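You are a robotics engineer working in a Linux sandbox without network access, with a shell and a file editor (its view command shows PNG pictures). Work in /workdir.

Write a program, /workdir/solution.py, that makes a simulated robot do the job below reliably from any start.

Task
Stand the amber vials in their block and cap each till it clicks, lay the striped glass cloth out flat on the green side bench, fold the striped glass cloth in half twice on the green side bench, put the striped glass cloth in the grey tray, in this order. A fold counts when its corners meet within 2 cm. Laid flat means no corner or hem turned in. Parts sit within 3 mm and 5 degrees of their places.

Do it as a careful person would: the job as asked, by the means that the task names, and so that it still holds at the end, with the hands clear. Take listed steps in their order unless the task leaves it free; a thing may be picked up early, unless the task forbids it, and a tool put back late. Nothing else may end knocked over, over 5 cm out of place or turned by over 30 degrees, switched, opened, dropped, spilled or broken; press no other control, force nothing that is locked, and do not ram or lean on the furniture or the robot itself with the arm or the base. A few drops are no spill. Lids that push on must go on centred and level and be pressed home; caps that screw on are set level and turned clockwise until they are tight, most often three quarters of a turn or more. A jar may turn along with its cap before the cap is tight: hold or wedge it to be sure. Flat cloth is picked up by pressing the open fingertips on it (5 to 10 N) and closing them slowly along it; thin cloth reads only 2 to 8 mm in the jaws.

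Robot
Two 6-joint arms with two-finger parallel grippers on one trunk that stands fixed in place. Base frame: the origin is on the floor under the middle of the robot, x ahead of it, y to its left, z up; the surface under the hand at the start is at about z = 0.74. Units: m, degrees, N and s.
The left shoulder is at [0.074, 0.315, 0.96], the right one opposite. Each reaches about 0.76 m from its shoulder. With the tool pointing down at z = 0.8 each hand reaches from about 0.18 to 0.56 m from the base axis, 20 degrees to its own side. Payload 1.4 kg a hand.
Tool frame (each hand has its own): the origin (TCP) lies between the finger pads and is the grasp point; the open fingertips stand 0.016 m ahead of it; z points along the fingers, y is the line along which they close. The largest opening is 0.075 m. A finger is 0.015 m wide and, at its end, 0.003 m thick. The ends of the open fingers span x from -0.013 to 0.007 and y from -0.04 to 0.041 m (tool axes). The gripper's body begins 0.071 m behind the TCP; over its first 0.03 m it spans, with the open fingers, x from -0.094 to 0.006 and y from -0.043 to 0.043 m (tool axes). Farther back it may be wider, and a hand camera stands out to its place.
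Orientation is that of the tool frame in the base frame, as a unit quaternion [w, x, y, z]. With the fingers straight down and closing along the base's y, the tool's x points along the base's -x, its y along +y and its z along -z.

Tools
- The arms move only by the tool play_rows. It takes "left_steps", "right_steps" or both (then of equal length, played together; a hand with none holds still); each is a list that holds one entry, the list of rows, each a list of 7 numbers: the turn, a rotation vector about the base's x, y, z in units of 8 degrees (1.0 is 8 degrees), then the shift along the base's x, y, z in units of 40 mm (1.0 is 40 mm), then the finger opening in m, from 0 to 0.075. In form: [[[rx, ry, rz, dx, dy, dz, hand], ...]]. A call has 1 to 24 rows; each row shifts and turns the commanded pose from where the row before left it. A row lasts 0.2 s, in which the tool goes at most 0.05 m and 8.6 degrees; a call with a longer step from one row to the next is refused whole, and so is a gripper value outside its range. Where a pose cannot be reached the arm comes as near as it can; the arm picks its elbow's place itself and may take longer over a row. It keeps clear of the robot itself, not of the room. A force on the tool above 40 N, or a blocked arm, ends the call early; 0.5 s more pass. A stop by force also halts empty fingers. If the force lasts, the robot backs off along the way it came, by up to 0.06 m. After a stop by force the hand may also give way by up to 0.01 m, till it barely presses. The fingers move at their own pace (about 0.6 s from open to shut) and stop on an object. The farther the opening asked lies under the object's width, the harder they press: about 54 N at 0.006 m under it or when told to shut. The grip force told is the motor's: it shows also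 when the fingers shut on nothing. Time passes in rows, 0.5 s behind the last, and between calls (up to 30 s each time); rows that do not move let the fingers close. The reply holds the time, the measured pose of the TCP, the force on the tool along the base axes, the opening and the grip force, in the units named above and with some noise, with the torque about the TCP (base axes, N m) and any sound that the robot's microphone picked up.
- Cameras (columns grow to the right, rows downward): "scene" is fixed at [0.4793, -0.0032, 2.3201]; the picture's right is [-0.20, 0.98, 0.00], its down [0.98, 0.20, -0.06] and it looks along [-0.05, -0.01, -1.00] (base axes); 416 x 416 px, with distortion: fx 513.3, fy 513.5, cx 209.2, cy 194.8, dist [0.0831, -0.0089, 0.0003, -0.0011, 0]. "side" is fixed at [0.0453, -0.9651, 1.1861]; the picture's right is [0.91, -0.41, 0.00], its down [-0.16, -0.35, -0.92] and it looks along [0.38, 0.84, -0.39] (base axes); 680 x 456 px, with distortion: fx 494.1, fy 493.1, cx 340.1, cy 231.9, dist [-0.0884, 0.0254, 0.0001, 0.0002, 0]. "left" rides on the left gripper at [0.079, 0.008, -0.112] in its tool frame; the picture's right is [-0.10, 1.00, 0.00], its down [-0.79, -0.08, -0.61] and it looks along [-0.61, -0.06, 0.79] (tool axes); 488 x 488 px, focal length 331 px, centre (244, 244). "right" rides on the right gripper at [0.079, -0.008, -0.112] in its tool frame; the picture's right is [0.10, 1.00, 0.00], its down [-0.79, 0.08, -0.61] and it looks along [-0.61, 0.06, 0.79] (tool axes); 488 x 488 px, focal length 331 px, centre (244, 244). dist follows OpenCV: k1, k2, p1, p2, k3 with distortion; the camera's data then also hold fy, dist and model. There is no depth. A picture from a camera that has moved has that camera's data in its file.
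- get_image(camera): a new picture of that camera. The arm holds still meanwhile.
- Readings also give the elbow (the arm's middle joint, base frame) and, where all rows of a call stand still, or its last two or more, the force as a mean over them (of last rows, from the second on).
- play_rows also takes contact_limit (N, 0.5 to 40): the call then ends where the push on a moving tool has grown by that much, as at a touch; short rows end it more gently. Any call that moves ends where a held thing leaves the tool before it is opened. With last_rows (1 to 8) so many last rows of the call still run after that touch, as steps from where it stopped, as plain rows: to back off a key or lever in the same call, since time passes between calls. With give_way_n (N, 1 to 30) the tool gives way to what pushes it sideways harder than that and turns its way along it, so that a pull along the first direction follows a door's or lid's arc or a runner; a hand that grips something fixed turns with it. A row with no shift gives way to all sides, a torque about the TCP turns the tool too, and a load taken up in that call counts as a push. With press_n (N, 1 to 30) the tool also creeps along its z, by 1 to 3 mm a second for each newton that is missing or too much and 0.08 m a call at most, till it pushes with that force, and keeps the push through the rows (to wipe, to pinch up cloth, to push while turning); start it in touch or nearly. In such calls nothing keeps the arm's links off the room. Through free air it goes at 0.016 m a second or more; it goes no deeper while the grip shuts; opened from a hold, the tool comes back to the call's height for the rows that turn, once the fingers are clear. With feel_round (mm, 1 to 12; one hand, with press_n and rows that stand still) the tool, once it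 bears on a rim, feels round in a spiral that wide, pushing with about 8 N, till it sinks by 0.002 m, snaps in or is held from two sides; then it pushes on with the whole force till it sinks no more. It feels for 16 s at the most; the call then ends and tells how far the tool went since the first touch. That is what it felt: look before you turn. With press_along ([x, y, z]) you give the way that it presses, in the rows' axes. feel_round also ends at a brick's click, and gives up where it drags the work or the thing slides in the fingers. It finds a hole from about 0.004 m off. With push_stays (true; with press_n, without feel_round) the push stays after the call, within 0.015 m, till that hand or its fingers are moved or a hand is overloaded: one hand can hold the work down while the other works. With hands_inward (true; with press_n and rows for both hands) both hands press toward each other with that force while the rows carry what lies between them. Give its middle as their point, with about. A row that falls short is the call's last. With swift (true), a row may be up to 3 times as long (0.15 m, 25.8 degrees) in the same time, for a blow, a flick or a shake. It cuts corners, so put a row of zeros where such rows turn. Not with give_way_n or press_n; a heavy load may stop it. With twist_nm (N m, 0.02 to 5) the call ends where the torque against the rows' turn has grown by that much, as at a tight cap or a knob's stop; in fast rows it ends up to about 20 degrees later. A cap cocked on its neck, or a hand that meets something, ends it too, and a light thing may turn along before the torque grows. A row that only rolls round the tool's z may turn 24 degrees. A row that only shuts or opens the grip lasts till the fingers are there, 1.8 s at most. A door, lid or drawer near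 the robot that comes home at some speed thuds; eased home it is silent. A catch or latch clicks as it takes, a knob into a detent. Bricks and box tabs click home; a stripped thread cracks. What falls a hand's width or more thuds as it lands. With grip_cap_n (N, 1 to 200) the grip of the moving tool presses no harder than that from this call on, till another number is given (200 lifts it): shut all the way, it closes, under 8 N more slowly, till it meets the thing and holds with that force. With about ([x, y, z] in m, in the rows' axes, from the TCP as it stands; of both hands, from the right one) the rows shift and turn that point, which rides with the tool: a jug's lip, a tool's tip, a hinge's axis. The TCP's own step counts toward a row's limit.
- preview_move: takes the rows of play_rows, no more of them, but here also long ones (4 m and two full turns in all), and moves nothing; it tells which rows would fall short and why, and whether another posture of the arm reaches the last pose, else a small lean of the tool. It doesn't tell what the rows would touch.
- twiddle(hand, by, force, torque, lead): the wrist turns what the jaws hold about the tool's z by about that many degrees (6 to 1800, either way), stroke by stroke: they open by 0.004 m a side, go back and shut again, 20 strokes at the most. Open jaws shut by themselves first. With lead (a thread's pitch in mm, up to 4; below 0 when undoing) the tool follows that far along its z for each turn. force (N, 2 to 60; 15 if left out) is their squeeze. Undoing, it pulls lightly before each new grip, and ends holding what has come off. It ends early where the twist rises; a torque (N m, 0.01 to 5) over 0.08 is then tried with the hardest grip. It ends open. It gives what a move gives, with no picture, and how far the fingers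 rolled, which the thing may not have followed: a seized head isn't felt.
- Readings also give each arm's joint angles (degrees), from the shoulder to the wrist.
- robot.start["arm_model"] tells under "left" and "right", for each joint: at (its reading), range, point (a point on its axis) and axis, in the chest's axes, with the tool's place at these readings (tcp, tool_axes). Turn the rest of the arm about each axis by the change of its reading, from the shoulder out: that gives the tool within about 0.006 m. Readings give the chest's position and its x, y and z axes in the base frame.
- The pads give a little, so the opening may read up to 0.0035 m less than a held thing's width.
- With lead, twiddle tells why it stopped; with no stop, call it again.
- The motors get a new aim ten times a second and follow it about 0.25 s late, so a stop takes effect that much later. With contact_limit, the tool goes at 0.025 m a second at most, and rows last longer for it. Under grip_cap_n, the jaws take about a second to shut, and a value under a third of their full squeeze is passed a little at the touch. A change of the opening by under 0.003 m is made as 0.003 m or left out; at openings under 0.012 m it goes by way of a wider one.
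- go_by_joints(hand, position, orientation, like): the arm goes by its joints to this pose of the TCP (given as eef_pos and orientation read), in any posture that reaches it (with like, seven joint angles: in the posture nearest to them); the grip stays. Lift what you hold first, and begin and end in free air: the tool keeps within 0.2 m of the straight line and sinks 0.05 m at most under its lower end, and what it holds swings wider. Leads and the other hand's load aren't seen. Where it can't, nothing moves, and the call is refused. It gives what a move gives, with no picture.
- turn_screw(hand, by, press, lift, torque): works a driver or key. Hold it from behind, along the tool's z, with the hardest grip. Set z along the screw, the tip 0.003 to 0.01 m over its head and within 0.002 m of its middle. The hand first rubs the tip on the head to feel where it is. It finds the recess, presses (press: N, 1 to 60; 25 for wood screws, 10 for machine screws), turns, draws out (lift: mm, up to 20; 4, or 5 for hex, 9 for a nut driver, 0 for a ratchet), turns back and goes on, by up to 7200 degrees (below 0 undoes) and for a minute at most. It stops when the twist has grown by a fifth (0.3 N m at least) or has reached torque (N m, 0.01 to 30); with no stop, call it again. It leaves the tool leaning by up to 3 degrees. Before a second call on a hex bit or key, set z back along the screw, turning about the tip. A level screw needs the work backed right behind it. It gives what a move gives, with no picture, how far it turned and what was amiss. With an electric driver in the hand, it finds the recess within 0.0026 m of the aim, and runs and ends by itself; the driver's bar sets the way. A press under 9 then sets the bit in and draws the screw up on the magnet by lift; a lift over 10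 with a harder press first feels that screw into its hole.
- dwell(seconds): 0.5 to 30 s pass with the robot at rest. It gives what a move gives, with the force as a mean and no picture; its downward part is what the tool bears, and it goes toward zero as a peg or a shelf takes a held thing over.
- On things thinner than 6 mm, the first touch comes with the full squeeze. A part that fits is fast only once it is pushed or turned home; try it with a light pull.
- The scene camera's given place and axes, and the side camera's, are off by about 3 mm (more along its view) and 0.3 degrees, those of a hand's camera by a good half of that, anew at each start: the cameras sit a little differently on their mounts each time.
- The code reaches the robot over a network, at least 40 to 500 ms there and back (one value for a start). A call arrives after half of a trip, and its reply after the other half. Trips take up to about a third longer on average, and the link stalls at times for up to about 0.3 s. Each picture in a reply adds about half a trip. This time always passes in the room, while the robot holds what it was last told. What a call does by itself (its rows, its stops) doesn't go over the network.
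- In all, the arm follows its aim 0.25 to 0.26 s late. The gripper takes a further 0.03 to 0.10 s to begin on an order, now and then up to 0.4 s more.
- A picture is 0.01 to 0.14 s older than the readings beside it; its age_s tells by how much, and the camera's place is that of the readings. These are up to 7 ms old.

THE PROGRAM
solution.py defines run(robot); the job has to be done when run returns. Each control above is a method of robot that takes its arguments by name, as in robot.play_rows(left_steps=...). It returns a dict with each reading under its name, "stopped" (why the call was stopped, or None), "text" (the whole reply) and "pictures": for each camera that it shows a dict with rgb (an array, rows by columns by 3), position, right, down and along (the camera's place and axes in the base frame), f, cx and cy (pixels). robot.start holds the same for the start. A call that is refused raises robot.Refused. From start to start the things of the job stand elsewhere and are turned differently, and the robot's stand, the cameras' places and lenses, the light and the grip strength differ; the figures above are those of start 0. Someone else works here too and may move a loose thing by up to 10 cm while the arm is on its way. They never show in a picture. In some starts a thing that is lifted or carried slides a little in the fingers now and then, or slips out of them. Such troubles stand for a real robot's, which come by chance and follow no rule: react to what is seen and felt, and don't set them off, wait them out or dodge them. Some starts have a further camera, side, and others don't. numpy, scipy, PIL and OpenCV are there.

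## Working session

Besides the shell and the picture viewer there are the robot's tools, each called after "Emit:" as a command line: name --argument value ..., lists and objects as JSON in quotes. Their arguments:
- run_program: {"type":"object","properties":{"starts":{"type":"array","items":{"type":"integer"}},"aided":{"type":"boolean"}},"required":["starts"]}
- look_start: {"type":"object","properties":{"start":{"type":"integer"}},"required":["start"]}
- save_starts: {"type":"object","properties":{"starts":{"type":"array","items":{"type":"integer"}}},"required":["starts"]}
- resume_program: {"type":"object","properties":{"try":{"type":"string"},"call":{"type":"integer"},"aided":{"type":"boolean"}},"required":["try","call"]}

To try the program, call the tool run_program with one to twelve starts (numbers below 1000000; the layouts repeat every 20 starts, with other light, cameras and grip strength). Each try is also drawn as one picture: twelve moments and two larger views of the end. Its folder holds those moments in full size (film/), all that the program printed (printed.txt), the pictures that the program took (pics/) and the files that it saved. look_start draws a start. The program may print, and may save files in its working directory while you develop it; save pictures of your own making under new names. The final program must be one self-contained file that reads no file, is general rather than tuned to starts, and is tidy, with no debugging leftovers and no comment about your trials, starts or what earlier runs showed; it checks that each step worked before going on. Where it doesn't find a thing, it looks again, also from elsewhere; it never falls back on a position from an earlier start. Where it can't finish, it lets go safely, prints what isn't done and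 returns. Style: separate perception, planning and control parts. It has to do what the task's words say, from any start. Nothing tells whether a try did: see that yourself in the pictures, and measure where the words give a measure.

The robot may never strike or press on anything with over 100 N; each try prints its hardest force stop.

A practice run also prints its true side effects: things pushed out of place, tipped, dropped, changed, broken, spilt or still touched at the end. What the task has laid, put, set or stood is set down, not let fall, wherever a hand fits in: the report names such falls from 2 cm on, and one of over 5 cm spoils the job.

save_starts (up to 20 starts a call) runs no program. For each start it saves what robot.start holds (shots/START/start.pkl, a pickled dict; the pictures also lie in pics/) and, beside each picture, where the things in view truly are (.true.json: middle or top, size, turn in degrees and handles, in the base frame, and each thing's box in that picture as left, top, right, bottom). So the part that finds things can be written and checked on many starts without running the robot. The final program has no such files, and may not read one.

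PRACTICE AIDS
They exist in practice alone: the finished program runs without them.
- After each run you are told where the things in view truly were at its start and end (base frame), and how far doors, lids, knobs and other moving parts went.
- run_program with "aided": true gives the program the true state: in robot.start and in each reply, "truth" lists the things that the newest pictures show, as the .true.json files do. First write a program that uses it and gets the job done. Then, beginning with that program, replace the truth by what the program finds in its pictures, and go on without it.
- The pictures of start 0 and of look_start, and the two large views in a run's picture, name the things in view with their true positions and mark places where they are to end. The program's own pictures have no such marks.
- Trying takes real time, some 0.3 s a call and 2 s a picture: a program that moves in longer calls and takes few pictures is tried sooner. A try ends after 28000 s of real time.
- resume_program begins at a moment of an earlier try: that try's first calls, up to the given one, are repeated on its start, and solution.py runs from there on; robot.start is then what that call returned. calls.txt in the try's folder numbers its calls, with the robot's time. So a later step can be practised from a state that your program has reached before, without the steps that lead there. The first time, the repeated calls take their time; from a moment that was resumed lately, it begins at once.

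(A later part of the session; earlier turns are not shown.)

```bash
cd /workdir && ls && wc -l src/*.py dev/e27.py dev/x_log.py && cat dev/mk.sh && cat dev/e27.py
```

```text
__pycache__
dev
pics
runs
shots
solution.py
src
src_018
src_020
src_022
src_023
src_026
start0
   214 src/a_geom.py
   165 src/b_cam.py
   220 src/b_survey.py
   146 src/b_things.py
   223 src/b_ucloth.py
   152 src/c_plan.py
   294 src/c_uplan.py
   169 src/d_ctrl.py
   149 src/d_ucloth.py
   373 src/e_job.py
   396 src/e_ucloth.py
    25 dev/e27.py
    87 dev/x_log.py
  2613 total
#!/bin/bash
# mk.sh exp [rundir]: builds solution.py for an experiment
cd /workdir
cat src/a_geom.py src/b_cam.py src/b_survey.py src/b_things.py $(ls src/b_u*.py src/[c-e]_*.py 2>/dev/null) dev/x_log.py > solution.py
if [ -n "$2" ]; then python3 - "$2" >> solution.py <<'PY'
import pickle,sys
s=pickle.load(open(sys.argv[1]+'/log.pkl','rb'))[0][2]
print('START0=',repr(pickle.dumps(s)))
PY
fi
cat dev/$1.py >> solution.py
python3 -m py_compile solution.py
import traceback
RNG=np.random.default_rng(START)
class Late(Exception): pass
def now(): return [l[2]['t'] for l in _R[0].log if l[2].get('t') is not None][-1]
LIMIT=[1700]
KEYS=dict(fold_across=dict(lean=[40,55],apex=[.13,.17]),stow=dict(over=[.07,.095]),tweak=dict(tweak=[.016,.022,.03,.04]),fold_lengthwise={})
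NAMES=dict(fold_lengthwise='FOLD 1',fold_across='FOLD 2',stow='STOW',tweak='TWEAK')
def vary(tag,g):
    if tag in KEYS:
        OPT.update({k:float(RNG.choice(v)) for k,v in KEYS[tag].items()}); note(NAMES[tag],{k:OPT[k] for k in KEYS[tag]},g if g is not None else ''); return
    if now()>LIMIT[0]: raise Late()
    note('V',tag,dict(side=int(g.side),merit=round(float(g.merit),1),m=[round(float(t.match),2) for t in g.tips.values()]))
def tell_quad(q): note('Q %.2f'%q.seen.area,np.round(q.sides*1e3),np.round(q.matches,2),'%.0f %.0f'%(q.bulge*1e3,q.dent*1e3),'flat' if q.is_flat(.8) else '')
_done=SpreadPlan.is_done
SpreadPlan.is_done=lambda s,q:_done(s,q) or (s.open_looks>9 and q.is_open())
def go(R):
    W=Workplace(R); W.calibrate(); V=VialWork(W); V.run(); note('VIALS',V.filled,V.unclicked,now())
    C=ClothWork(W); C.TIME_ALLOWED=1e5; OPT['slack']=3.0; LIMIT[0]=now()+1100; cycle=START
    try:
        while now()<LIMIT[0]-120:
            cycle+=1; note('CYCLE',cycle-START,now())
            C.attempt(C.work_through); note('DONE',[int(v) for v in C.done.values()])
    except Late: pass
    for m in (C.tray,C.block): C.attempt(C.put_back,m)
    C.tips.park(*HANDS); truth('end')
```

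```bash
cd /workdir && cat src/e_ucloth.py
```

```text
# =====================================================================================================
# The job: making room for the cloth
# =====================================================================================================

OPT = dict(nip=0.048, margin=0.01, press=13.0, apex=0.16, lean=50, bias=0.0, over=0.09, top=0.036, tweak=0.022, lean1=22, wide1=0.05, slack=1.0)


class Mover:
    """Slides the tray or the block along the bench, and back again."""

    def __init__(self, tips, mark, hand):
        self.tips, self.arms, self.model, self.hand = tips, tips.arms, tips.arms.model[hand], hand
        self.mark, self.home = mark, None
        if hand == "right":
            self.name, self.size, self.top = "tray", TRAY_SIZE, TRAY_TOP - 0.01
            self.handle, self.heading, self.width = vec(0, TRAY_SIZE[1] / 2 - 0.003, BENCH_Z + 0.012), 0.0, 0.003
        else:
            self.name, self.size, self.top = "block", BLOCK_SIZE, BLOCK_TOP
            self.handle, self.heading, self.width = vec(0, 0, BENCH_Z + 0.007), -90.0, BLOCK_SIZE[0]

    def rim(self):
        return self.mark.placed(rectangle(self.size, self.top, 0.01, 0.0)[0])

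    def fits(self, view):
        view = copy.copy(view)
        view.clear = view.clear.copy()
        if self.name == "block":
            hide_vials(view, self.mark)
        return self.mark.follow(view, (14, 8, 4, 2)) > 0.5

    def find(self):
        """Looks where it stands now."""
        mark, before = self.mark, self.mark.pose
        for turn in (0, 30, -30):
            pose = gaze(self.model, at_height(before, self.top), 0.2 + 0.8 * max(self.size), turn, 0, 130)
            if pose is None:
                continue
            self.tips.go({self.hand: pose})
            view = self.arms.picture(self.hand)
            for start in (before, None):
                mark.pose = find_box(view, self.size, self.top, np.degrees(before[2]) + np.arange(-90, 90, 5))[1] if start is None else start
                if mark.pose is not None and self.fits(view):
                    note(self.name, mark.pose, turn, start is None)
                    return
        mark.pose = before
        raise Trouble("the %s was not found" % self.name)

    def slide(self, goal):
        arms, hand, wide = self.arms, self.hand, min(self.width + 0.027, OPEN)
        share, poses = plan_slide(self.model, self.mark, self.handle, self.heading, goal)
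        if poses is None:
            raise Trouble("the %s is out of reach" % self.name)
        self.tips.go({hand: (poses[0][0] + 0.035 * UP, poses[0][1])}, wide)
        arms.settle(hand, within=0.002)
        stopped = arms.move(hand, *poses[0], speed=0.04)
        if not stopped and arms.pose(hand)[0][2] < poses[0][0][2] + 0.008:
            arms.send({hand: [(*arms.told[hand], opening) for opening in (*np.linspace(wide, self.width, 4), 0, 0)]})
            note("  rim", arms.opening(hand))
            if arms.opening(hand) > max(self.width - 0.005, 0.0005):
                arms.through([{hand: pose} for pose in poses[1:]], speed=0.06)
            arms.relax(hand)
            arms.hold({hand: wide}, rows=2)
        arms.move(hand, *moved(self.model, arms.goal[hand], 0.07 * UP), speed=0.08)
        self.mark.pose = self.mark.pose + share * (goal - self.mark.pose)

    def bring(self, goal):
        self.home = self.mark.pose if self.home is None else self.home
        for slack in (1.0, 1.0, 1.0, 1.3, 1.6, 2.0):
            if norm((self.mark.pose - goal) / (0.015, 0.012, 0.08)) < slack:
                return
            if slack < 2:
                self.slide(goal)
                self.find()
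        raise Trouble("the %s could not be moved" % self.name)

    def put_back(self):
        if self.home is not None:
            self.find()
            self.bring(self.home)


# =====================================================================================================
# The job: the cloth
# =====================================================================================================

class ClothWork:
    """Spreads the cloth, folds it twice and puts it in the tray."""

    STEPS = ("lay the cloth flat", "fold the cloth once", "fold the cloth twice", "put the cloth in the tray")
    TIME_ALLOWED = 1800.0

    def __init__(self, place):
        self.arms, self.survey, self.models = place.arms, place.survey, place.models
        self.tips = Fingertips(self.arms)
        self.tray, self.block = Mover(self.tips, self.survey.tray, "right"), Mover(self.tips, self.survey.block, "left")
        self.edge = self.survey.bench.pose[0]
        self.centre = vec(max(self.edge + 0.025, 0.28) + CLOTH_WIDTH / 2, max(self.survey.ends[0] + 0.51, 0.02), BENCH_Z)
        self.crease = vec(max(self.edge + 0.03, 0.3), 0.1, BENCH_Z)
        self.began, self.done = self.arms.reading["t"], dict.fromkeys(self.STEPS, False)

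    def spot(self, ahead=0.0, left=0.0, height=0.0):
        """A point measured from the middle of the cloth's place."""
        return self.centre + (ahead, left, height)

    def make_room(self):
        """Slides the block and the tray out of the cloth's place."""
        tray, block, ends = self.survey.tray, self.survey.block, self.survey.ends
        self.tips.park(*HANDS)
        if self.block.home is None and self.block.rim()[:, 1].min() < 0.44:
            self.block.find()
            yaw = -np.radians(nearest_heading(self.models["left"], block.pose, -90))
            self.block.bring(vec(0.59, min(ends[1] - 0.07, 0.43), yaw))
            self.tips.park("left")
        self.tray.find()
        goal = vec(max(self.edge + 0.18, 0.44), max(self.centre[1] - 0.47, ends[0] + 0.105), 0)
        if self.tray.rim()[:, 1].max() > goal[1] + TRAY_SIZE[1] / 2 + 0.01 or norm((tray.pose - goal) / (0.05, 0.1, 0.3)) > 1:
            self.tray.bring(goal)

    def room(self):
        posts = [(x, y, 0.026, VIAL_TOP) for x, y, _ in self.survey.block.placed(hole_centres())]
        return Room(posts + [(x, y, 0.004, TRAY_TOP) for x, y, _ in self.tray.rim()], self.survey)

    def nearer_hand(self, point):
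        return min(HANDS, key=lambda hand: self.models[hand].distance(point))

    def views(self, targets, rest=1):
        """Pictures from above of {hand: point}."""
        poses = {h: gaze(self.models[h], p, 0.42, -self.models[h].radial(p), 0, 110) for h, p in targets.items()}
        poses = {hand: pose for hand, pose in poses.items() if pose is not None}
        if poses:
            self.tips.go(poses)
            self.arms.hold(dict.fromkeys(poses, OPEN), rows=rest)
        return [self.arms.picture(hand) for hand in poses]

    def look(self, hand=None):
        """Maps the cloth, looking on where its outline runs out of sight or where it is not found.

        Both hands look over the cloth's place; the left one alone over the folded cloth, the right one alone into the tray."""
        if hand is None:
            stations = [{h: self.spot(ahead, 0.17 * SIDE[h]) for h in HANDS} for ahead in (-0.11, 0.09)]
        else:
            self.tips.park(other(hand))
            middle = self.crease + 0.075 * AHEAD if hand == "left" else at_height(self.survey.tray.pose, BENCH_Z)
            stations = [{hand: middle + way * (0.14 if hand == "left" else 0.06) * LEFT} for way in (1, -1)]
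        views = self.views(stations[0], 7) + self.views(stations[1], 1 if hand is None else 3)
        elsewhere = [at_height(self.survey.tray.pose, BENCH_Z), self.spot(0, 0.45), self.spot(-0.22), self.spot(0.25)]
        for _ in range(6):
            seen = ClothMap(views, self.survey)
            if not seen.found() or self.survey.tray.covers(seen.outline, TRAY_SIZE, 0.015).sum() > 25:
                seen = ClothMap(views, self.survey, in_tray=True)
            unseen = seen.unseen_rim() if seen.found() else []
            if seen.found() and len(unseen) < 8 or not seen.found() and not elsewhere:
                break
            target = unseen[len(unseen) // 2] if seen.found() else elsewhere.pop(0)
            hand = self.nearer_hand(target)
            self.tips.park(other(hand))
            views += self.views({hand: target}, 4)
        show(seen, "look", views)
        if not seen.found():
            raise Trouble("the cloth was not found")
        quad = Quad(seen); tell_quad(quad)
        return quad

    # ----- spreading -----

    def lay(self, paths, speed=0.2):
        """Takes the hanging cloth to the start of the paths, lets it come to rest and lays it."""
        self.tips.carry({h: shifted(path[0], 0.01 * UP) for h, path in paths.items()}, speed=0.12)
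        self.arms.hold(dict.fromkeys(paths, 0.0), rows=4)
        self.tips.carry(*[dict(zip(paths, places)) for places in zip(*paths.values())][1:], speed=speed)

    def trail(self, hand):
        """Lets the cloth hang from one hand and lays it out in a line, so that its lowest corner shows."""
        tips, side, model = self.tips, SIDE[hand], self.models[hand]
        end = turned(model, self.centre + (0.11, 0.24 * side, 0), 0.0)
        for back in np.arange(0.2, -0.1, -0.02):
            way = end[:3] - vec(max(self.edge + 0.08, 0.3), self.centre[1] - back * side, BENCH_Z)
            path = plan_lay(end, unit(way), 0.55, norm(way))
            if reachable(model, path):
                break
        tips.park(other(hand))
        tips.carry({hand: shifted(end, (0.4 - end[0], 0.1 * side - end[1], 0.4)) if tips.tip(hand)[2] > BENCH_Z + 0.2
                    else np.r_[at_height(tips.tip(hand), BENCH_Z + 0.3), tips.angles[hand][0], 0, 0]},
                   {hand: shifted(path[0], 0.11 * unit(way) + 0.02 * UP)})
        self.lay({hand: path})
        tips.release(hand)

    def hang(self, places, wide):
        """Pinches the cloth with one hand and trails it."""
        (hand,) = places
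        self.tips.park(other(hand))
        self.tips.pinch(places, wide + 0.005)
        self.trail(hand)

    def pair(self, centre, apart, headings, tilt=0.0):
        return {h: turned(self.models[h], centre + SIDE[h] * apart / 2 * LEFT, headings[h], tilt) for h in HANDS}

    def stretch(self, height, headings):
        """Lifts the cloth with both hands and parts them until it is taut. Tells how far apart they then are."""
        tips, centre, apart = self.tips, self.spot(-0.03, 0, height), max(self.tips.apart() - 0.025, 0.23)
        between = (tips.tip("left") + tips.tip("right") + centre) / 3
        tips.carry({h: shifted(tips.place(h), 0.06 * UP + 0.008 * unit(between - tips.tip(h))) for h in HANDS},
                   self.pair(centre, apart, headings))
        while tips.apart() > apart - 0.014 and apart < 0.6:
            apart += 0.025
            tips.carry(self.pair(centre, apart, headings))
        note("  taut %.3f %.3f" % (apart, tips.apart()))
        return tips.apart()

    def lay_down(self, ends, way, top, speed=0.2, lean=0.0):
        """Lays what hangs from the hands, with as long a run as the arms and the bench allow."""
        farthest = min(0.76, self.edge + BENCH_DEPTH - 0.05)
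        for run in np.arange(top + 0.17, 0.1, -0.015):
            paths = {h: plan_lay(end, way, top, run, lean) for h, end in ends.items()}
            if all(0.21 < path[0][0] < farthest and reachable(self.models[h], [shifted(path[0], 0.01 * UP)] + path)
                   for h, path in paths.items()):
                break
        note("  lay", way[0], "top %.3f run %.3f" % (top, run))
        self.lay(paths, speed)

    def spread_by(self, grasp, places, wide):
        """Takes the cloth by two tips, stretches it and lays it so that it trails."""
        tips = self.tips
        tips.pinch(places, wide)
        headings = {h: places[h][3] + grasp.turn(h) for h in HANDS}
        apart = self.stretch(0.36 if grasp.side else 0.42, headings)
        way = 1 if grasp.side < 0 else -1
        end = self.spot(way * (CLOTH_WIDTH / 2 - 0.02), 0.0 if grasp.side else -0.02)
        ends = self.pair(end, apart + 0.012 * abs(grasp.side), headings)
        self.lay_down(ends, way * AHEAD, 0.31 if grasp.side or apart < 0.5 else 0.26)
        if grasp.side:
            tips.smooth_out(HANDS, wide)
        else:
            tips.release(*HANDS)

    def tweak(self, point, inward):
        """Pinches up a turned-in corner across its crease, so that it comes loose."""
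        hand, point = self.nearer_hand(point), point + OPT["tweak"] * inward
        place = bench_place(self.models[hand], point, nearest_heading(self.models[hand], point, bearing(inward) + 90))
        self.tips.pinch({hand: place}, 0.034)
        self.tips.release(hand)

    def spread(self):
        """Works on the cloth until it lies flat, or until time is up and it at least lies open."""
        plan = SpreadPlan(self.models)
        while True:
            quad = self.look()
            if plan.is_done(quad) or self.lateness() > 1 and quad.is_open():
                return quad
            corner = plan.stuck_corner(quad)
            if corner is not None:
                vary("tweak", corner)
                self.attempt(self.tweak, *quad.missing_corner(corner))
                continue
            choice = plan.choose(quad, self.room())
            if choice is None or self.lateness() > 1.3:
                raise Trouble("the cloth could not be laid flat")
            grasp, places = choice
            vary("edge" if grasp.side else "pair" if len(places) > 1 else "hang", grasp)
            if len(places) > 1 and self.attempt(self.spread_by, grasp, places, plan.wide):
                plan.worked(grasp, None)
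            elif len(places) == 1 and self.attempt(self.hang, places, plan.wide):
                plan.worked(grasp, at_height(self.tips.tip(*places), BENCH_Z))
            else:
                plan.failed(grasp)

    # ----- folding and putting away -----

    def fold_lengthwise(self, quad):
        """Lifts the cloth by the middles of its short hems and lays it down doubled, the crease toward the robot."""
        tips, wide, middles = self.tips, OPT["wide1"], {h: quad.hem_middle(SIDE[h]) for h in HANDS}
        places = {h: bench_place(self.models[h], point + 0.02 * inward, bearing(inward)) for h, (point, inward) in middles.items()}
        note("  midline", [np.round(middles[h][0][:2] * 1e3).tolist() for h in HANDS])
        tips.pinch(places, wide)
        hang, apart = (CLOTH_WIDTH - wide) / 2, norm((places["left"] - places["right"])[:3]) + 0.004
        ends = self.pair(self.crease, apart, {h: -90 * SIDE[h] for h in HANDS}, PINCH_TILT)
        tips.carry({h: shifted(tips.place(h), (hang + 0.02) * UP) for h in HANDS}, speed=0.1)
        truth("turned", None)
        self.lay_down(ends, -AHEAD, hang + 0.008, 0.12, OPT["lean1"])
        tips.release(*HANDS)

    def fold_across(self, quad):
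        """Nips the right end of the doubled cloth and lays it on the left end."""
        tips, hand, (edge, inward), (hem, back) = self.tips, "left", quad.end(-1), quad.end(1)
        nip = Nip(self.models[hand], edge, inward)
        tips.pinch({hand: nip.place}, nip.wide, OPT["press"], nip.sweep)
        start = shifted(nip.place, nip.sweep)
        end = vec(*(hem + (nip.depth - OPT["bias"]) * back), bearing(-back) - 90, start[4], 0)
        note("  nip", np.round(edge * 1e3), np.round(hem * 1e3), np.round(start, 3), np.round(end, 3)); mark_places({0: end})
        path = [{hand: place} for place in plan_turnover(start, end, OPT["apex"], OPT["lean"])]
        tips.carry(*path[:2], speed=0.12)
        truth("turned", "right")
        tips.carry(*path[2:], speed=0.1)
        self.arms.settle(hand, within=0.002)
        truth("laid", hand); note("  at", np.round((tips.tip(hand) - end[:3]) * 1e3))
        tips.release(hand)

    def stow(self, quad):
        """Brings the tray beside the folded cloth, takes the cloth by its last crease and draws it into the tray."""
        tips, hand, (edge, inward) = self.tips, "right", quad.end(-1)
        tips.park(other(hand))
        self.tray.find()
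        self.tray.bring(vec(quad.centre[0], edge[1] - 0.1 - TRAY_SIZE[0] / 2, np.pi / 2))
        tips.scoop(hand, Scoop(self.models[hand], edge, inward))
        path = [{hand: place} for place in plan_stow(self.survey.tray)]
        tips.carry(*path[:2], speed=0.08)
        truth("carried", hand)
        tips.carry(*path[2:], speed=0.08)
        truth("laid", hand)
        tips.release(hand)

    def is_stowed(self, quad):
        return self.survey.tray.covers(quad.seen.outline, TRAY_SIZE, 0.0).all()

    # ----- the whole -----

    def lateness(self):
        """How much of the time allowed for the cloth has passed."""
        return (self.arms.reading["t"] - self.began) / self.TIME_ALLOWED

    def attempt(self, step, *arguments):
        """Does a step, and lets go safely if it does not work. Tells whether it did."""
        try:
            step(*arguments)
        except Trouble as trouble:
            note("TROUBLE", trouble)
            self.let_go()
            return False
        return True

    def repeat(self, step, quad, as_before):
        """Does a step and looks at the result, again as long as the cloth lies as before."""
        for _ in range(3):
            vary(step.__name__, None)
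            self.attempt(step, quad)
            quad = self.look("right" if step == self.stow else "left")
            if not as_before(quad):
                break
        return quad

    def is_good(self, quad, times):
        """Whether a fold is good enough to go on with; once time is up, any is."""
        note("  mismatch %.2f" % quad.mismatch(times))
        return quad.is_folded(times) and (quad.mismatch(times) < OPT["slack"] or self.lateness() > 1)

    def work_through(self):
        """One go at all the steps. It ends at the first that did not come out well."""
        done = self.done = dict.fromkeys(self.STEPS, False)
        self.make_room()
        quad = self.spread()
        done[self.STEPS[0]] = quad.is_flat(0.55)
        quad = self.repeat(self.fold_lengthwise, quad, lambda quad: quad.is_flat(0.55))
        if not self.is_good(quad, 1):
            return
        done[self.STEPS[1]] = quad.mismatch(1) < 1.5
        quad = self.repeat(self.fold_across, quad, lambda quad: quad.is_folded(1) and quad.mismatch(1) < 1.5)
        if not self.is_good(quad, 2):
            return
        quad = self.repeat(self.stow, quad, lambda quad: quad.is_folded(2) and not self.is_stowed(quad))
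        done[self.STEPS[2]] = quad.mismatch(2) < 1.5
        done[self.STEPS[3]] = self.is_stowed(quad) and self.is_good(quad, 2)

    def run(self):
        for _ in range(12):
            self.attempt(self.work_through)
            if self.done[self.STEPS[3]] or self.lateness() > 1.15:
                break
        for mover in (self.tray, self.block):
            self.done["put the %s back" % mover.name] = any(self.attempt(self.put_back, mover) for _ in range(2))

    def put_back(self, mover):
        self.tips.park(*HANDS)
        mover.put_back()

    def let_go(self):
        """After a step that did not work: lays down what is held, and frees the hands."""
        arms, tips = self.arms, self.tips
        holders, shut = [hand for hand in HANDS if tips.holds(hand)], [hand for hand in HANDS if arms.jaws[hand] == 0]
        if tips.apart() < 0.26:
            tips.part()
        try:
            if holders and max(tips.tip(hand)[2] for hand in holders) < BENCH_Z + 0.05:
                tips.smooth_out(shut, 0.05)
            elif len(holders) == 1:
                self.trail(holders[0])
            elif holders:
                pairs = [self.pair(self.spot(ahead, 0, height), max(tips.apart() - 0.02, 0.24), dict.fromkeys(HANDS, 0.0))
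                         for ahead, height in ((-0.07, 0.35), (0.1, 0.015))]
                tips.carry(*pairs)
        except Trouble as trouble:
            note("TROUBLE in let_go", trouble)
        low = [hand for hand in HANDS if arms.jaws[hand] == 0]
        if low:
            tips.release(*low)
```

```bash
cd /workdir && cat src/d_ucloth.py src/c_uplan.py
```

```text
class Fingertips:
    """Pinches cloth, carries it and lets it go."""

    def __init__(self, arms):
        self.arms, self.angles = arms, {hand: np.zeros(3) for hand in HANDS}

    def place(self, hand):
        p, R = self.arms.goal[hand]
        return vec(*(p + R @ TIP), *self.angles[hand])

    def tip(self, hand):
        p, R = self.arms.pose(hand)
        return p + R @ TIP

    def apart(self):
        return norm(self.tip("left") - self.tip("right"))

    def holds(self, hand):
        return self.arms.jaws[hand] == 0 and self.arms.opening(hand) > 0.0002

    def through(self, stations, speed):
        stopped = self.arms.through(stations, speed=speed)
        if stopped:
            raise Trouble("the hands were stopped: " + stopped)

    def go(self, poses, jaws=OPEN):
        """Takes empty hands to {hand: pose}, well above all that is on the bench."""
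        arms, height = self.arms, BENCH_Z + 0.12

        def high(hand, pose):
            return pose if pose[0][2] > height - 0.01 else moved(arms.model[hand], pose, (height - pose[0][2]) * UP)

        stations = [{h: high(h, arms.goal[h]) for h in poses if arms.goal[h][0][2] <= height - 0.01},
                    {h: (*high(h, pose), jaws) for h, pose in poses.items()},
                    {h: pose for h, pose in poses.items() if pose[0][2] <= height - 0.01}]
        self.through([station for station in stations if station], 0.22)

    def park(self, *hands):
        self.go({hand: lookout(self.arms.model[hand], 45, 45) for hand in hands})

    def carry(self, *stops, speed=0.15):
        """Moves hands that hold the cloth through stops, each {hand: place}."""
        arms, hands = self.arms, list(stops[0])
        places = {h: np.array([self.place(h)] + [stop[h] for stop in stops]) for h in hands}
        steps = [np.diff(places[h], axis=0) for h in hands]
        seconds = np.max([np.maximum(np.linalg.norm(s[:, :3], axis=1) / speed, np.linalg.norm(s[:, 3:], axis=1) / 35)
                          for s in steps], axis=0)
        counts = np.maximum(np.ceil(seconds / ROW_TIME), 1).astype(int)
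        poses = {h: plan_carry(arms.model[h], arms.goal[h], places[h], counts) for h in hands}
        if any(track is None for track in poses.values()):
            note(places)
            raise Trouble("a place is out of reach")
        self.angles.update({h: places[h][-1, 3:] for h in hands})
        stopped = arms.follow({h: [(p, R, 0.0) for p, R in poses[h]] for h in hands})
        if stopped:
            raise Trouble("the hands were stopped: " + stopped)
        if not all(map(self.holds, hands)):
            raise Trouble("the cloth slipped out of the fingers")

    def over(self, places, height):
        """The poses at this height over {hand: place}."""
        poses = {h: exact_pose(place) for h, place in places.items()}
        return {h: (p + height * UP, R) if height < 0.021 else moved(self.arms.model[h], (p, R), height * UP)
                for h, (p, R) in poses.items()}

    def hover(self, places, wide):
        """Brings the open fingertips close over {hand: place}."""
        self.go(self.over(places, 0.05), wide)
        self.through([self.over(places, 0.015)], 0.1)
        self.arms.settle(*places, within=0.002)

    def rub(self, places, first, last, newtons, sweep=0 * UP):
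        """Presses the fingertips down, slowly changes their opening, and lifts them a little.

        Two hands meanwhile move along the line between them, so that they neither pull nor push the cloth there."""
        arms, drift = self.arms, dict.fromkeys(places, sweep)
        for hand in places if len(places) > 1 else ():
            way = unit((places[other(hand)] - places[hand])[:3])
            drift[hand] = (first - last) / 2 * abs(direction(places[hand][3] + 90) @ way) * way
        done = 0.0
        for _ in range(3):
            poses = self.over({h: shifted(place, done * drift[h]) for h, place in places.items()}, -0.001)
            stopped = arms.through([{h: (*pose, first + done * (last - first)) for h, pose in poses.items()}], speed=0.04)
            stopped = stopped or arms.push({h: -newtons * UP for h in places}, rows=2)
            note("  pressed", *[(h[0], np.round((self.tip(h) - places[h][:3]) * 1e3), np.round(places[h][3:5]), float(arms.force(h)[2])) for h in places])
            parts = np.r_[np.linspace(done, 1, int((1 - done) * abs(last - first) / 0.007) + 2)[1:], 1, 1, 1, 1]
            stopped = stopped or arms.send({h: [(arms.told[h][0] + (s - done) * drift[h], arms.told[h][1], first + s * (last - first))
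                                                for s in parts] for h in places})
            if not stopped or "held thing" not in stopped:
                break
            done = max(np.clip((arms.opening(h) - first) / (last - first), 0, 1) for h in places)
            done = 1.0 if done > 0.75 else done
        if stopped:
            arms.hold(dict.fromkeys(places, last), rows=4)
        self.through([self.over({h: shifted(place, drift[h]) for h, place in places.items()}, 0.02)], 0.06)
        self.angles.update({h: place[3:] for h, place in places.items()})

    def pinch(self, places, wide, newtons=8.0, sweep=0 * UP):
        if any(place is None for place in places.values()):
            raise Trouble("the cloth is out of reach")
        mark_places(places)
        self.hover(places, wide)
        self.rub(places, wide, 0.0, newtons, sweep)
        note("  lifted", *[(h[0], self.arms.opening(h)) for h in places])
        if not all(map(self.holds, places)):
            raise Trouble("the fingers did not catch the cloth")

    def scoop(self, hand, scoop):
        """Slides one fingertip along the bench under a crease, and shuts the other on it."""
        arms, place, wide = self.arms, scoop.place, scoop.WIDE
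        if place is None:
            raise Trouble("the cloth is out of reach")
        before = {hand: shifted(place, -scoop.RUN_UP * scoop.inward)}
        self.hover(before, wide)
        self.through([self.over(before, 0.001)], 0.04)
        arms.push({hand: -3 * UP}, rows=2)
        p, R = arms.told[hand]
        track = [(p + s * scoop.RUN_UP * scoop.inward, R, wide) for s in (0.25, 0.5, 0.75, 1, 1)]
        track += [(track[-1][0] - s * scoop.half, R, (1 - s) * wide) for s in (0.15, 0.3, 0.45, 0.6, 0.8, 1, 1, 1, 1)]
        if arms.send({hand: track}):
            arms.hold({hand: 0.0}, rows=4)
        self.through([self.over({hand: shifted(place, -scoop.half)}, 0.02)], 0.06)
        self.angles[hand] = place[3:]
        note("  lifted", arms.opening(hand))
        if not self.holds(hand):
            raise Trouble("the fingers did not catch the cloth")

    def smooth_out(self, hands, wide):
        """Lets go of cloth that is held just over the bench, and draws out the pleat that the pinch made."""
        places = {h: bench_place(self.arms.model[h], at_height(self.place(h), BENCH_Z), *self.angles[h][:2]) for h in hands}
        if any(place is None for place in places.values()):
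            return self.release(*hands)
        self.through([self.over(places, 0.008)], 0.06)
        self.rub(places, 0.0, wide, 5.0)

    def part(self):
        """Moves each hand out to its own side, away from the other."""
        for hand in HANDS:
            p, R = self.arms.told[hand]
            self.arms.send({hand: [(p + 0.045 * SIDE[hand] * LEFT + 0.01 * UP, R, self.arms.jaws[hand])]})
            self.arms.relax(hand)

    def release(self, *hands):
        """Opens the fingers and draws them back."""
        arms = self.arms
        arms.send({h: [(*arms.told[h], opening) for opening in (0.008, 0.016, 0.025)] for h in hands})
        arms.through([{h: moved(arms.model[h], arms.goal[h], 0.02 * UP - 0.035 * arms.goal[h][1][:, 2]) for h in hands}], speed=0.1)


# =====================================================================================================
# Planning: holding cloth. A place is (x, y, z, heading, tilt, roll) of a hand's fingertips.
# =====================================================================================================

TIP = vec(0.003, 0.0, 0.016)
AHEAD, LEFT = vec(1, 0, 0), vec(0, 1, 0)
SIDE = {"left": 1.0, "right": -1.0}
MOST_TWIST, PINCH_TILT, CLEAN_CORNER = 108.0, 18.0, 0.8


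def other(hand):
    return HANDS[1 - HANDS.index(hand)]


def shifted(place, by):
    return place + np.r_[by, 0, 0, 0]


def least_angle(model, tips, axes_at, least, most):
    """The angle nearest to zero at which the arm reaches all these tips with these axes, or None."""
    def reached(angle):
        R = axes_at(angle)
        return all(model.margin(tip - R @ TIP, R) > 4 for tip in tips)

    good = next((angle for angle in sorted(range(least, most + 1, 5), key=abs) if reached(angle)), None)
    if good:
        bad = good - 5 * np.sign(good)
        for _ in range(4):
            good, bad = ((good + bad) / 2, bad) if reached((good + bad) / 2) else (good, (good + bad) / 2)
    return good


def bench_place(model, point, heading, tilt=PINCH_TILT, roll=0.0):
    """The place on this point with a tilt as near to the wished one as the arm reaches, or None."""
    tips = [at_height(point + out * direction(model.radial(point)), BENCH_Z + up) for out, up in ((0.012, 0.02), (-0.015, -0.004))]
    extra = least_angle(model, tips, lambda angle: tool_axes(heading, tilt + angle, roll), -45, int(50 - tilt))
    return None if extra is None else vec(*point[:3], heading, tilt + extra, roll)


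def nearest_heading(model, point, heading):
    """The heading or its opposite, whichever twists the wrist less."""
    return model.radial(point) + wrap(2 * (heading - model.radial(point))) / 2


def leaning(model, tip, axes):
    """The pose with the fingertips here and these axes, but leaning away from the arm's base as far as it must."""
    axis = np.cross(direction(model.radial(tip)), UP)

    def axes_at(angle):
        return rot(np.radians(angle) * axis) @ axes

    angle = least_angle(model, [tip], axes_at, -40, 45 if tip[2] < BENCH_Z + 0.04 else 100)
    return None if angle is None else (tip - axes_at(angle) @ TIP, axes_at(angle))


def carry_pose(model, place):
    return leaning(model, place[:3], tool_axes(*place[3:]))


def moved(model, pose, by):
    """The pose shifted by so much, leaning if it must."""
    p, R = pose
    return leaning(model, p + R @ TIP + by, R) or (p + by, R)


def turned(model, point, heading, tilt=0.0):
    """The place at this point whose heading is as near to the given one as the wrist allows."""
    radial = model.radial(point)
    return vec(*point, radial + np.clip(heading - radial, -MOST_TWIST, MOST_TWIST), tilt, 0)


def reachable(model, places):
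    return all(carry_pose(model, place) is not None for a, b in zip(places, places[1:]) for place in np.linspace(a, b, 4))


def plan_carry(model, start, stops, counts):
    """Poses from the start pose through the places, with so many rows from each to the next; None if out of reach."""
    places = np.vstack([np.linspace(a, b, count + 1)[1:] for a, b, count in zip(stops, stops[1:], counts)])
    poses = [carry_pose(model, place) for place in np.vstack([stops[0], places])]
    if any(pose is None for pose in poses):
        return None
    first = rotvec(start[1] @ poses[0][1].T)
    fade = min(1 + np.degrees(norm(first)) / 5, len(places))
    axes = [rot(first * max(1 - row / fade, 0)) @ R for row, (_, R) in enumerate(poses)][1:]
    return [(place[:3] - R @ TIP, R) for place, R in zip(places, axes)]


def plan_pinch(model, room, point, wish, turn=0.0):
    """(cost, place) for a pinch at the point that closes about across the wished heading and is then turned by so much."""
    cloud, best = hand_cloud(model, 0.06), (np.inf, None)
    for change, flip in ((change, flip) for change in sorted(range(-90, 91, 15), key=abs) for flip in (0, 180)):
        twist = wrap(wish + change + flip - model.radial(point))
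        cost = (change / 30) ** 2 + abs(twist) / 300 + max(abs(twist) - 100, abs(twist + turn) - 100, 0) / 20
        place = bench_place(model, point, model.radial(point) + twist) if cost < best[0] else None
        if place is not None and point[0] - 0.022 * abs(direction(place[3])[1]) > room.wall - BENCH_DEPTH + 0.003:
            gap = room.clearance(point + (cloud - TIP) @ tool_axes(*place[3:]).T)
            cost += abs(place[4] - PINCH_TILT) / 25 + (place[4] < 10) + (3 * max(1 - gap / 0.01, 0)) ** 2
            best = (cost, place) if cost < best[0] else best
    return best


class Nip:
    """A grip on both layers at an edge: one fingertip pins them, and the other sweeps the edge up against it."""

    def __init__(self, model, edge, inward):
        self.wide, self.depth = OPT["nip"], OPT["nip"] - OPT["margin"]
        heading, self.sweep = bearing(inward) - 90, (self.wide / 2 + 0.005) * inward
        middle, roll = edge + (self.depth - self.wide / 2) * inward + 0.001 * UP, np.degrees(0.0025 / self.wide)
        places = [bench_place(model, point, heading, roll=roll) for point in (middle, middle + self.sweep)]
        self.place = None if any(place is None for place in places) else vec(*middle, *max(places, key=lambda place: place[4])[3:])


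class Scoop:
    """A flat grip on a crease: the hand lies on its side, and the lower fingertip goes under the crease's bulge."""

    WIDE, ROLL, UNDER, RUN_UP = 0.045, 42.0, 0.016, 0.028

    def __init__(self, model, edge, inward):
        heading, self.inward = bearing(inward) - 90, inward
        self.half = (self.WIDE / 2 + 0.003) * tool_axes(heading, 0, self.ROLL)[:, 1]
        self.place = bench_place(model, edge + self.UNDER * inward + self.half, heading, 0.0, self.ROLL)


def plan_slide(model, mark, handle, heading, goal):
    """(share, poses) for sliding a landmark by this point of it toward the goal: all the way if one grip reaches, else half."""
    for share in (1.0, 0.5):
        steps = np.linspace(mark.pose, mark.pose + share * (goal - mark.pose), 9)
        turn = nearest_heading(model, steps[4], heading + np.degrees(steps[4, 2])) - np.degrees(steps[4, 2])
        for tilt in sorted(range(-15, 46, 5), key=abs):
            poses = [exact_pose(vec(*mark.placed(handle, (*step, 0)), np.degrees(step[2]) + turn, tilt, 0)) for step in steps]
            if min(model.margin(p + z * UP, R) for p, R in poses for z in (0, 0.07)) > 3:
                return share, poses
    return 0.0, None


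def plan_turnover(start, end, apex, lean):
    """Places for carrying an end of the cloth over onto the other end, the fingers coming to point back at the crease."""
    return [start + share * (end - start) + (0, 0, height, 0, 0, -share * lean)
            for share, height in ((0.25, 0.63 * apex), (0.5, apex), (0.75, 0.67 * apex), (0.92, 0.042), (1, 0.011))]


def plan_stow(tray):
    """Places for drawing the folded cloth by its crease over the tray's rim and along its floor."""
    return [vec(*tray.placed((along, -0.004, BENCH_Z + height)), np.degrees(tray.pose[2]) - 90, 0, roll) for along, height, roll in
            ((0.22, OPT["over"], 42), (0.1, OPT["over"], 42), (-0.06, 0.04, 32), (-0.11, 0.018, 25))]


def plan_lay(end, way, top, run, lean=0.0):
    """Places for laying what hangs from this height, as the fingertips go so far along the way to the end.

    The path is shallowest where the cloth touches down, so that its hem trails and does not curl under."""
    roll = lean * np.sign(np.cross(way, direction(end[3]))[2])
    return [shifted(end, height * UP - back * way) + (0, 0, 0, 0, 0, share * roll) for back, height, share in
            ((run, top, 0), (0.55 * run + 0.014, 0.64 * top + 0.01, 0), (0.03, 0.027, 0.9), (0, 0.008 + 0.0002 * lean, 1))]


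def exact_pose(place):
    R = tool_axes(*place[3:])
    return place[:3] - R @ TIP, R


def arm_gap(models, places):
    """The least distance between the two arms with the fingertips at these places or close over them."""
    gaps = []
    for height in (0.0, 0.06):
        left, right = (models[h].balls(*exact_pose(shifted(places[h], height * UP))) for h in HANDS)
        gaps.append((np.linalg.norm(left[:, None, :3] - right[:, :3], axis=2) - left[:, 3:] - right[:, 3]).min())
    return min(gaps)


# =====================================================================================================
# Planning: where to take the cloth next in order to spread it
# =====================================================================================================

class Grasp:
    """Tips of the cloth to be pinched, {hand: tip}. For a long edge, side is 1 if the cloth lies beyond it, else -1."""

    def __init__(self, merit, tips, side=0):
        self.merit, self.tips, self.side = merit, tips, side

    def turn(self, hand):
        """How far the hand must turn, after the pinch, for the cloth to hang untwisted from left to right."""
        tip, across = self.tips[hand], self.tips[other(hand)].point - self.tips[hand].point
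        return wrap(-90 * SIDE[hand] - bearing(tip.long if self.side and tip.is_corner() and tip.long @ across > 0 else across))


def tip_pairs(seen):
    return [dict(left=a, right=b) for a in seen.tips for b in seen.tips if a.point[1] - b.point[1] > 0.2]


def edge_grasps(seen):
    """The long edges that show: by two like corners, or by a corner and the tip toward which its hem runs."""
    for tips in tip_pairs(seen):
        corner, end = sorted(tips.values(), key=lambda tip: -tip.match)
        way, length = unit(end.point - corner.point), norm(end.point - corner.point)
        if not corner.is_corner() or not 0.28 < length < 0.505:
            continue
        across = np.cross(unit(tips["left"].point - tips["right"].point), UP)
        side = np.sign((corner.short - corner.long * (corner.short @ way)) @ across)
        hem = max(seen.shows_hem(corner.point, end.point, side * across),
                  seen.shows_hem(corner.point, corner.point + 0.33 * corner.long, corner.short) - 0.2)
        askew = np.degrees(np.arccos(np.clip(corner.long @ way, -1, 1)))
        if end.is_corner() and end.red_hem == corner.red_hem and end.long @ way < 0 and askew < 60 and hem > 0.1:
            yield Grasp(1 + corner.match + 2 * end.match + hem / 2 - 2 * abs(length - CLOTH_LENGTH), tips, side)
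        elif end.match < 0.8 and askew < 25 and hem > 0.4 and length > 0.34:
            yield Grasp(corner.match + hem - 5 * abs(length - CLOTH_LENGTH) - askew / 50, tips, side)


def far_grasps(seen):
    """Pairs of tips that lie far apart."""
    return [Grasp(10 * length + 0.4 * sum(tip.is_corner() for tip in tips.values()), tips) for tips in tip_pairs(seen)
            for length in [norm(tips["left"].point - tips["right"].point)] if length > 0.32]


def single_grasps(seen, models, last):
    """Single tips: corners and those that stick out far, but not the one that was held last."""
    middle = seen.cells.mean(axis=0)
    return [Grasp(10 * norm(tip.point - (middle if last is None else last)) + tip.is_corner(), {hand: tip})
            for tip in seen.tips for hand in [min(HANDS, key=lambda hand: models[hand].distance(tip.point))]]


def unfolding_grasps(quad):
    """For a cloth that lies folded, the free corners of its top layer."""
    left, right = (min(quad.seen.tips, key=lambda tip: norm(tip.point - corner)) for corner in quad.corners[[3, 2]])
    return [Grasp(0, dict(left=left, right=right), -1)] * quad.is_folded(1) + [Grasp(0, dict(left=left))] * quad.is_folded(2)


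def handy_grasps(seen, models):
    """Any places along the outline, the better the nearer they are to the middle of a hand's reach."""
    tips = [Tip(seen, number) for number in range(0, len(seen.outline), 30)]
    return [Grasp(-10 * norm(tip.point - models[hand].middle), {hand: tip}) for tip in tips for hand in HANDS]


class SpreadPlan:
    """Chooses the grasps that take the cloth from a heap to a diagonal, to a long edge, and by its edges till it lies flat."""

    def __init__(self, models):
        self.models, self.held, self.shunned = models, None, []
        self.widest, self.stale, self.diagonals, self.misses, self.steps = 0.0, 0, 0, 0, 0
        self.open_looks, self.free, self.flawed, self.wide = 0, np.zeros(4), np.zeros(4), None

    def is_done(self, quad):
        """Whether the cloth lies flat. The longer it has been worked on, the less sharply its corners need show."""
        self.open_looks += quad.is_open()
        self.flawed = (self.flawed + self.free) * (quad.matches < CLEAN_CORNER) * quad.is_open()
        self.free = np.zeros(4)
        return quad.is_flat(np.interp(self.open_looks, (4, 10), (CLEAN_CORNER, 0.55)))

    def stuck_corner(self, quad):
        """The number of a corner that stays turned in although it has hung free, or None."""
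        number = int(quad.matches.argmin())
        if self.flawed[number] < 2 or np.sort(quad.matches)[1] < 0.55:
            return None
        self.flawed[number] = 1
        return number

    def best_of(self, grasps, room):
        """(grasp, {hand: place}) for the best of the grasps that the hands can make, or None."""
        def worth(grasp):
            return grasp.merit - sum(norm(tip.point - point) < 0.025 for tip in grasp.tips.values() for point in self.shunned) / 2

        best = (-np.inf, None)
        for grasp in sorted(grasps, key=worth, reverse=True)[:8]:
            if worth(grasp) > best[0]:
                plans = {hand: plan_pinch(self.models[hand], room, tip.point + 0.62 * self.wide * tip.inward, bearing(tip.inward),
                                          grasp.turn(hand) if len(grasp.tips) > 1 else 0.0) for hand, tip in grasp.tips.items()}
                places, cost = {hand: plan[1] for hand, plan in plans.items()}, sum(plan[0] for plan in plans.values())
                if cost < 25 and (len(places) == 1 or arm_gap(self.models, places) > 0.012) and worth(grasp) - cost / 15 > best[0]:
                    best = (worth(grasp) - cost / 15, (grasp, places))
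        return best[1]

    def choose(self, quad, room):
        """(grasp, {hand: place}) for the next step, or None. Sets how wide the fingers are to open."""
        seen, fresh = quad.seen, self.steps == self.misses
        self.widest, self.stale = max(self.widest, seen.area), 0 if seen.area > self.widest + 0.04 else self.stale + 1
        self.steps, self.wide = self.steps + 1, OPT["top"] + 0.006 * self.misses
        choice = self.best_of(unfolding_grasps(quad), room) if fresh and self.misses < 2 else None
        if choice is not None:
            return choice
        self.wide = 0.045 + 0.012 * (self.misses % 3)
        edges = [grasp for grasp in edge_grasps(seen) if self.stale < (9 if seen.area > 0.88 else 4 if grasp.merit > 2 else 3)]
        pairs = far_grasps(seen) if self.diagonals < 2 and (not fresh or seen.area > 0.4) else []
        for grasps in (edges, pairs, single_grasps(seen, self.models, self.held)):
            choice = choice or self.best_of(grasps, room)
        return choice or self.best_of(handy_grasps(seen, self.models), room)

    def worked(self, grasp, held):
        self.widest, self.diagonals = self.widest * abs(grasp.side), (self.diagonals + 1) * (len(grasp.tips) > 1 and not grasp.side)
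        self.held, self.misses, self.shunned, self.free = held, 0, [], vec(-1, -1, 1, 1) * grasp.side > 0

    def failed(self, grasp):
        self.misses, self.shunned = self.misses + 1, self.shunned + [tip.point for tip in grasp.tips.values()]
```

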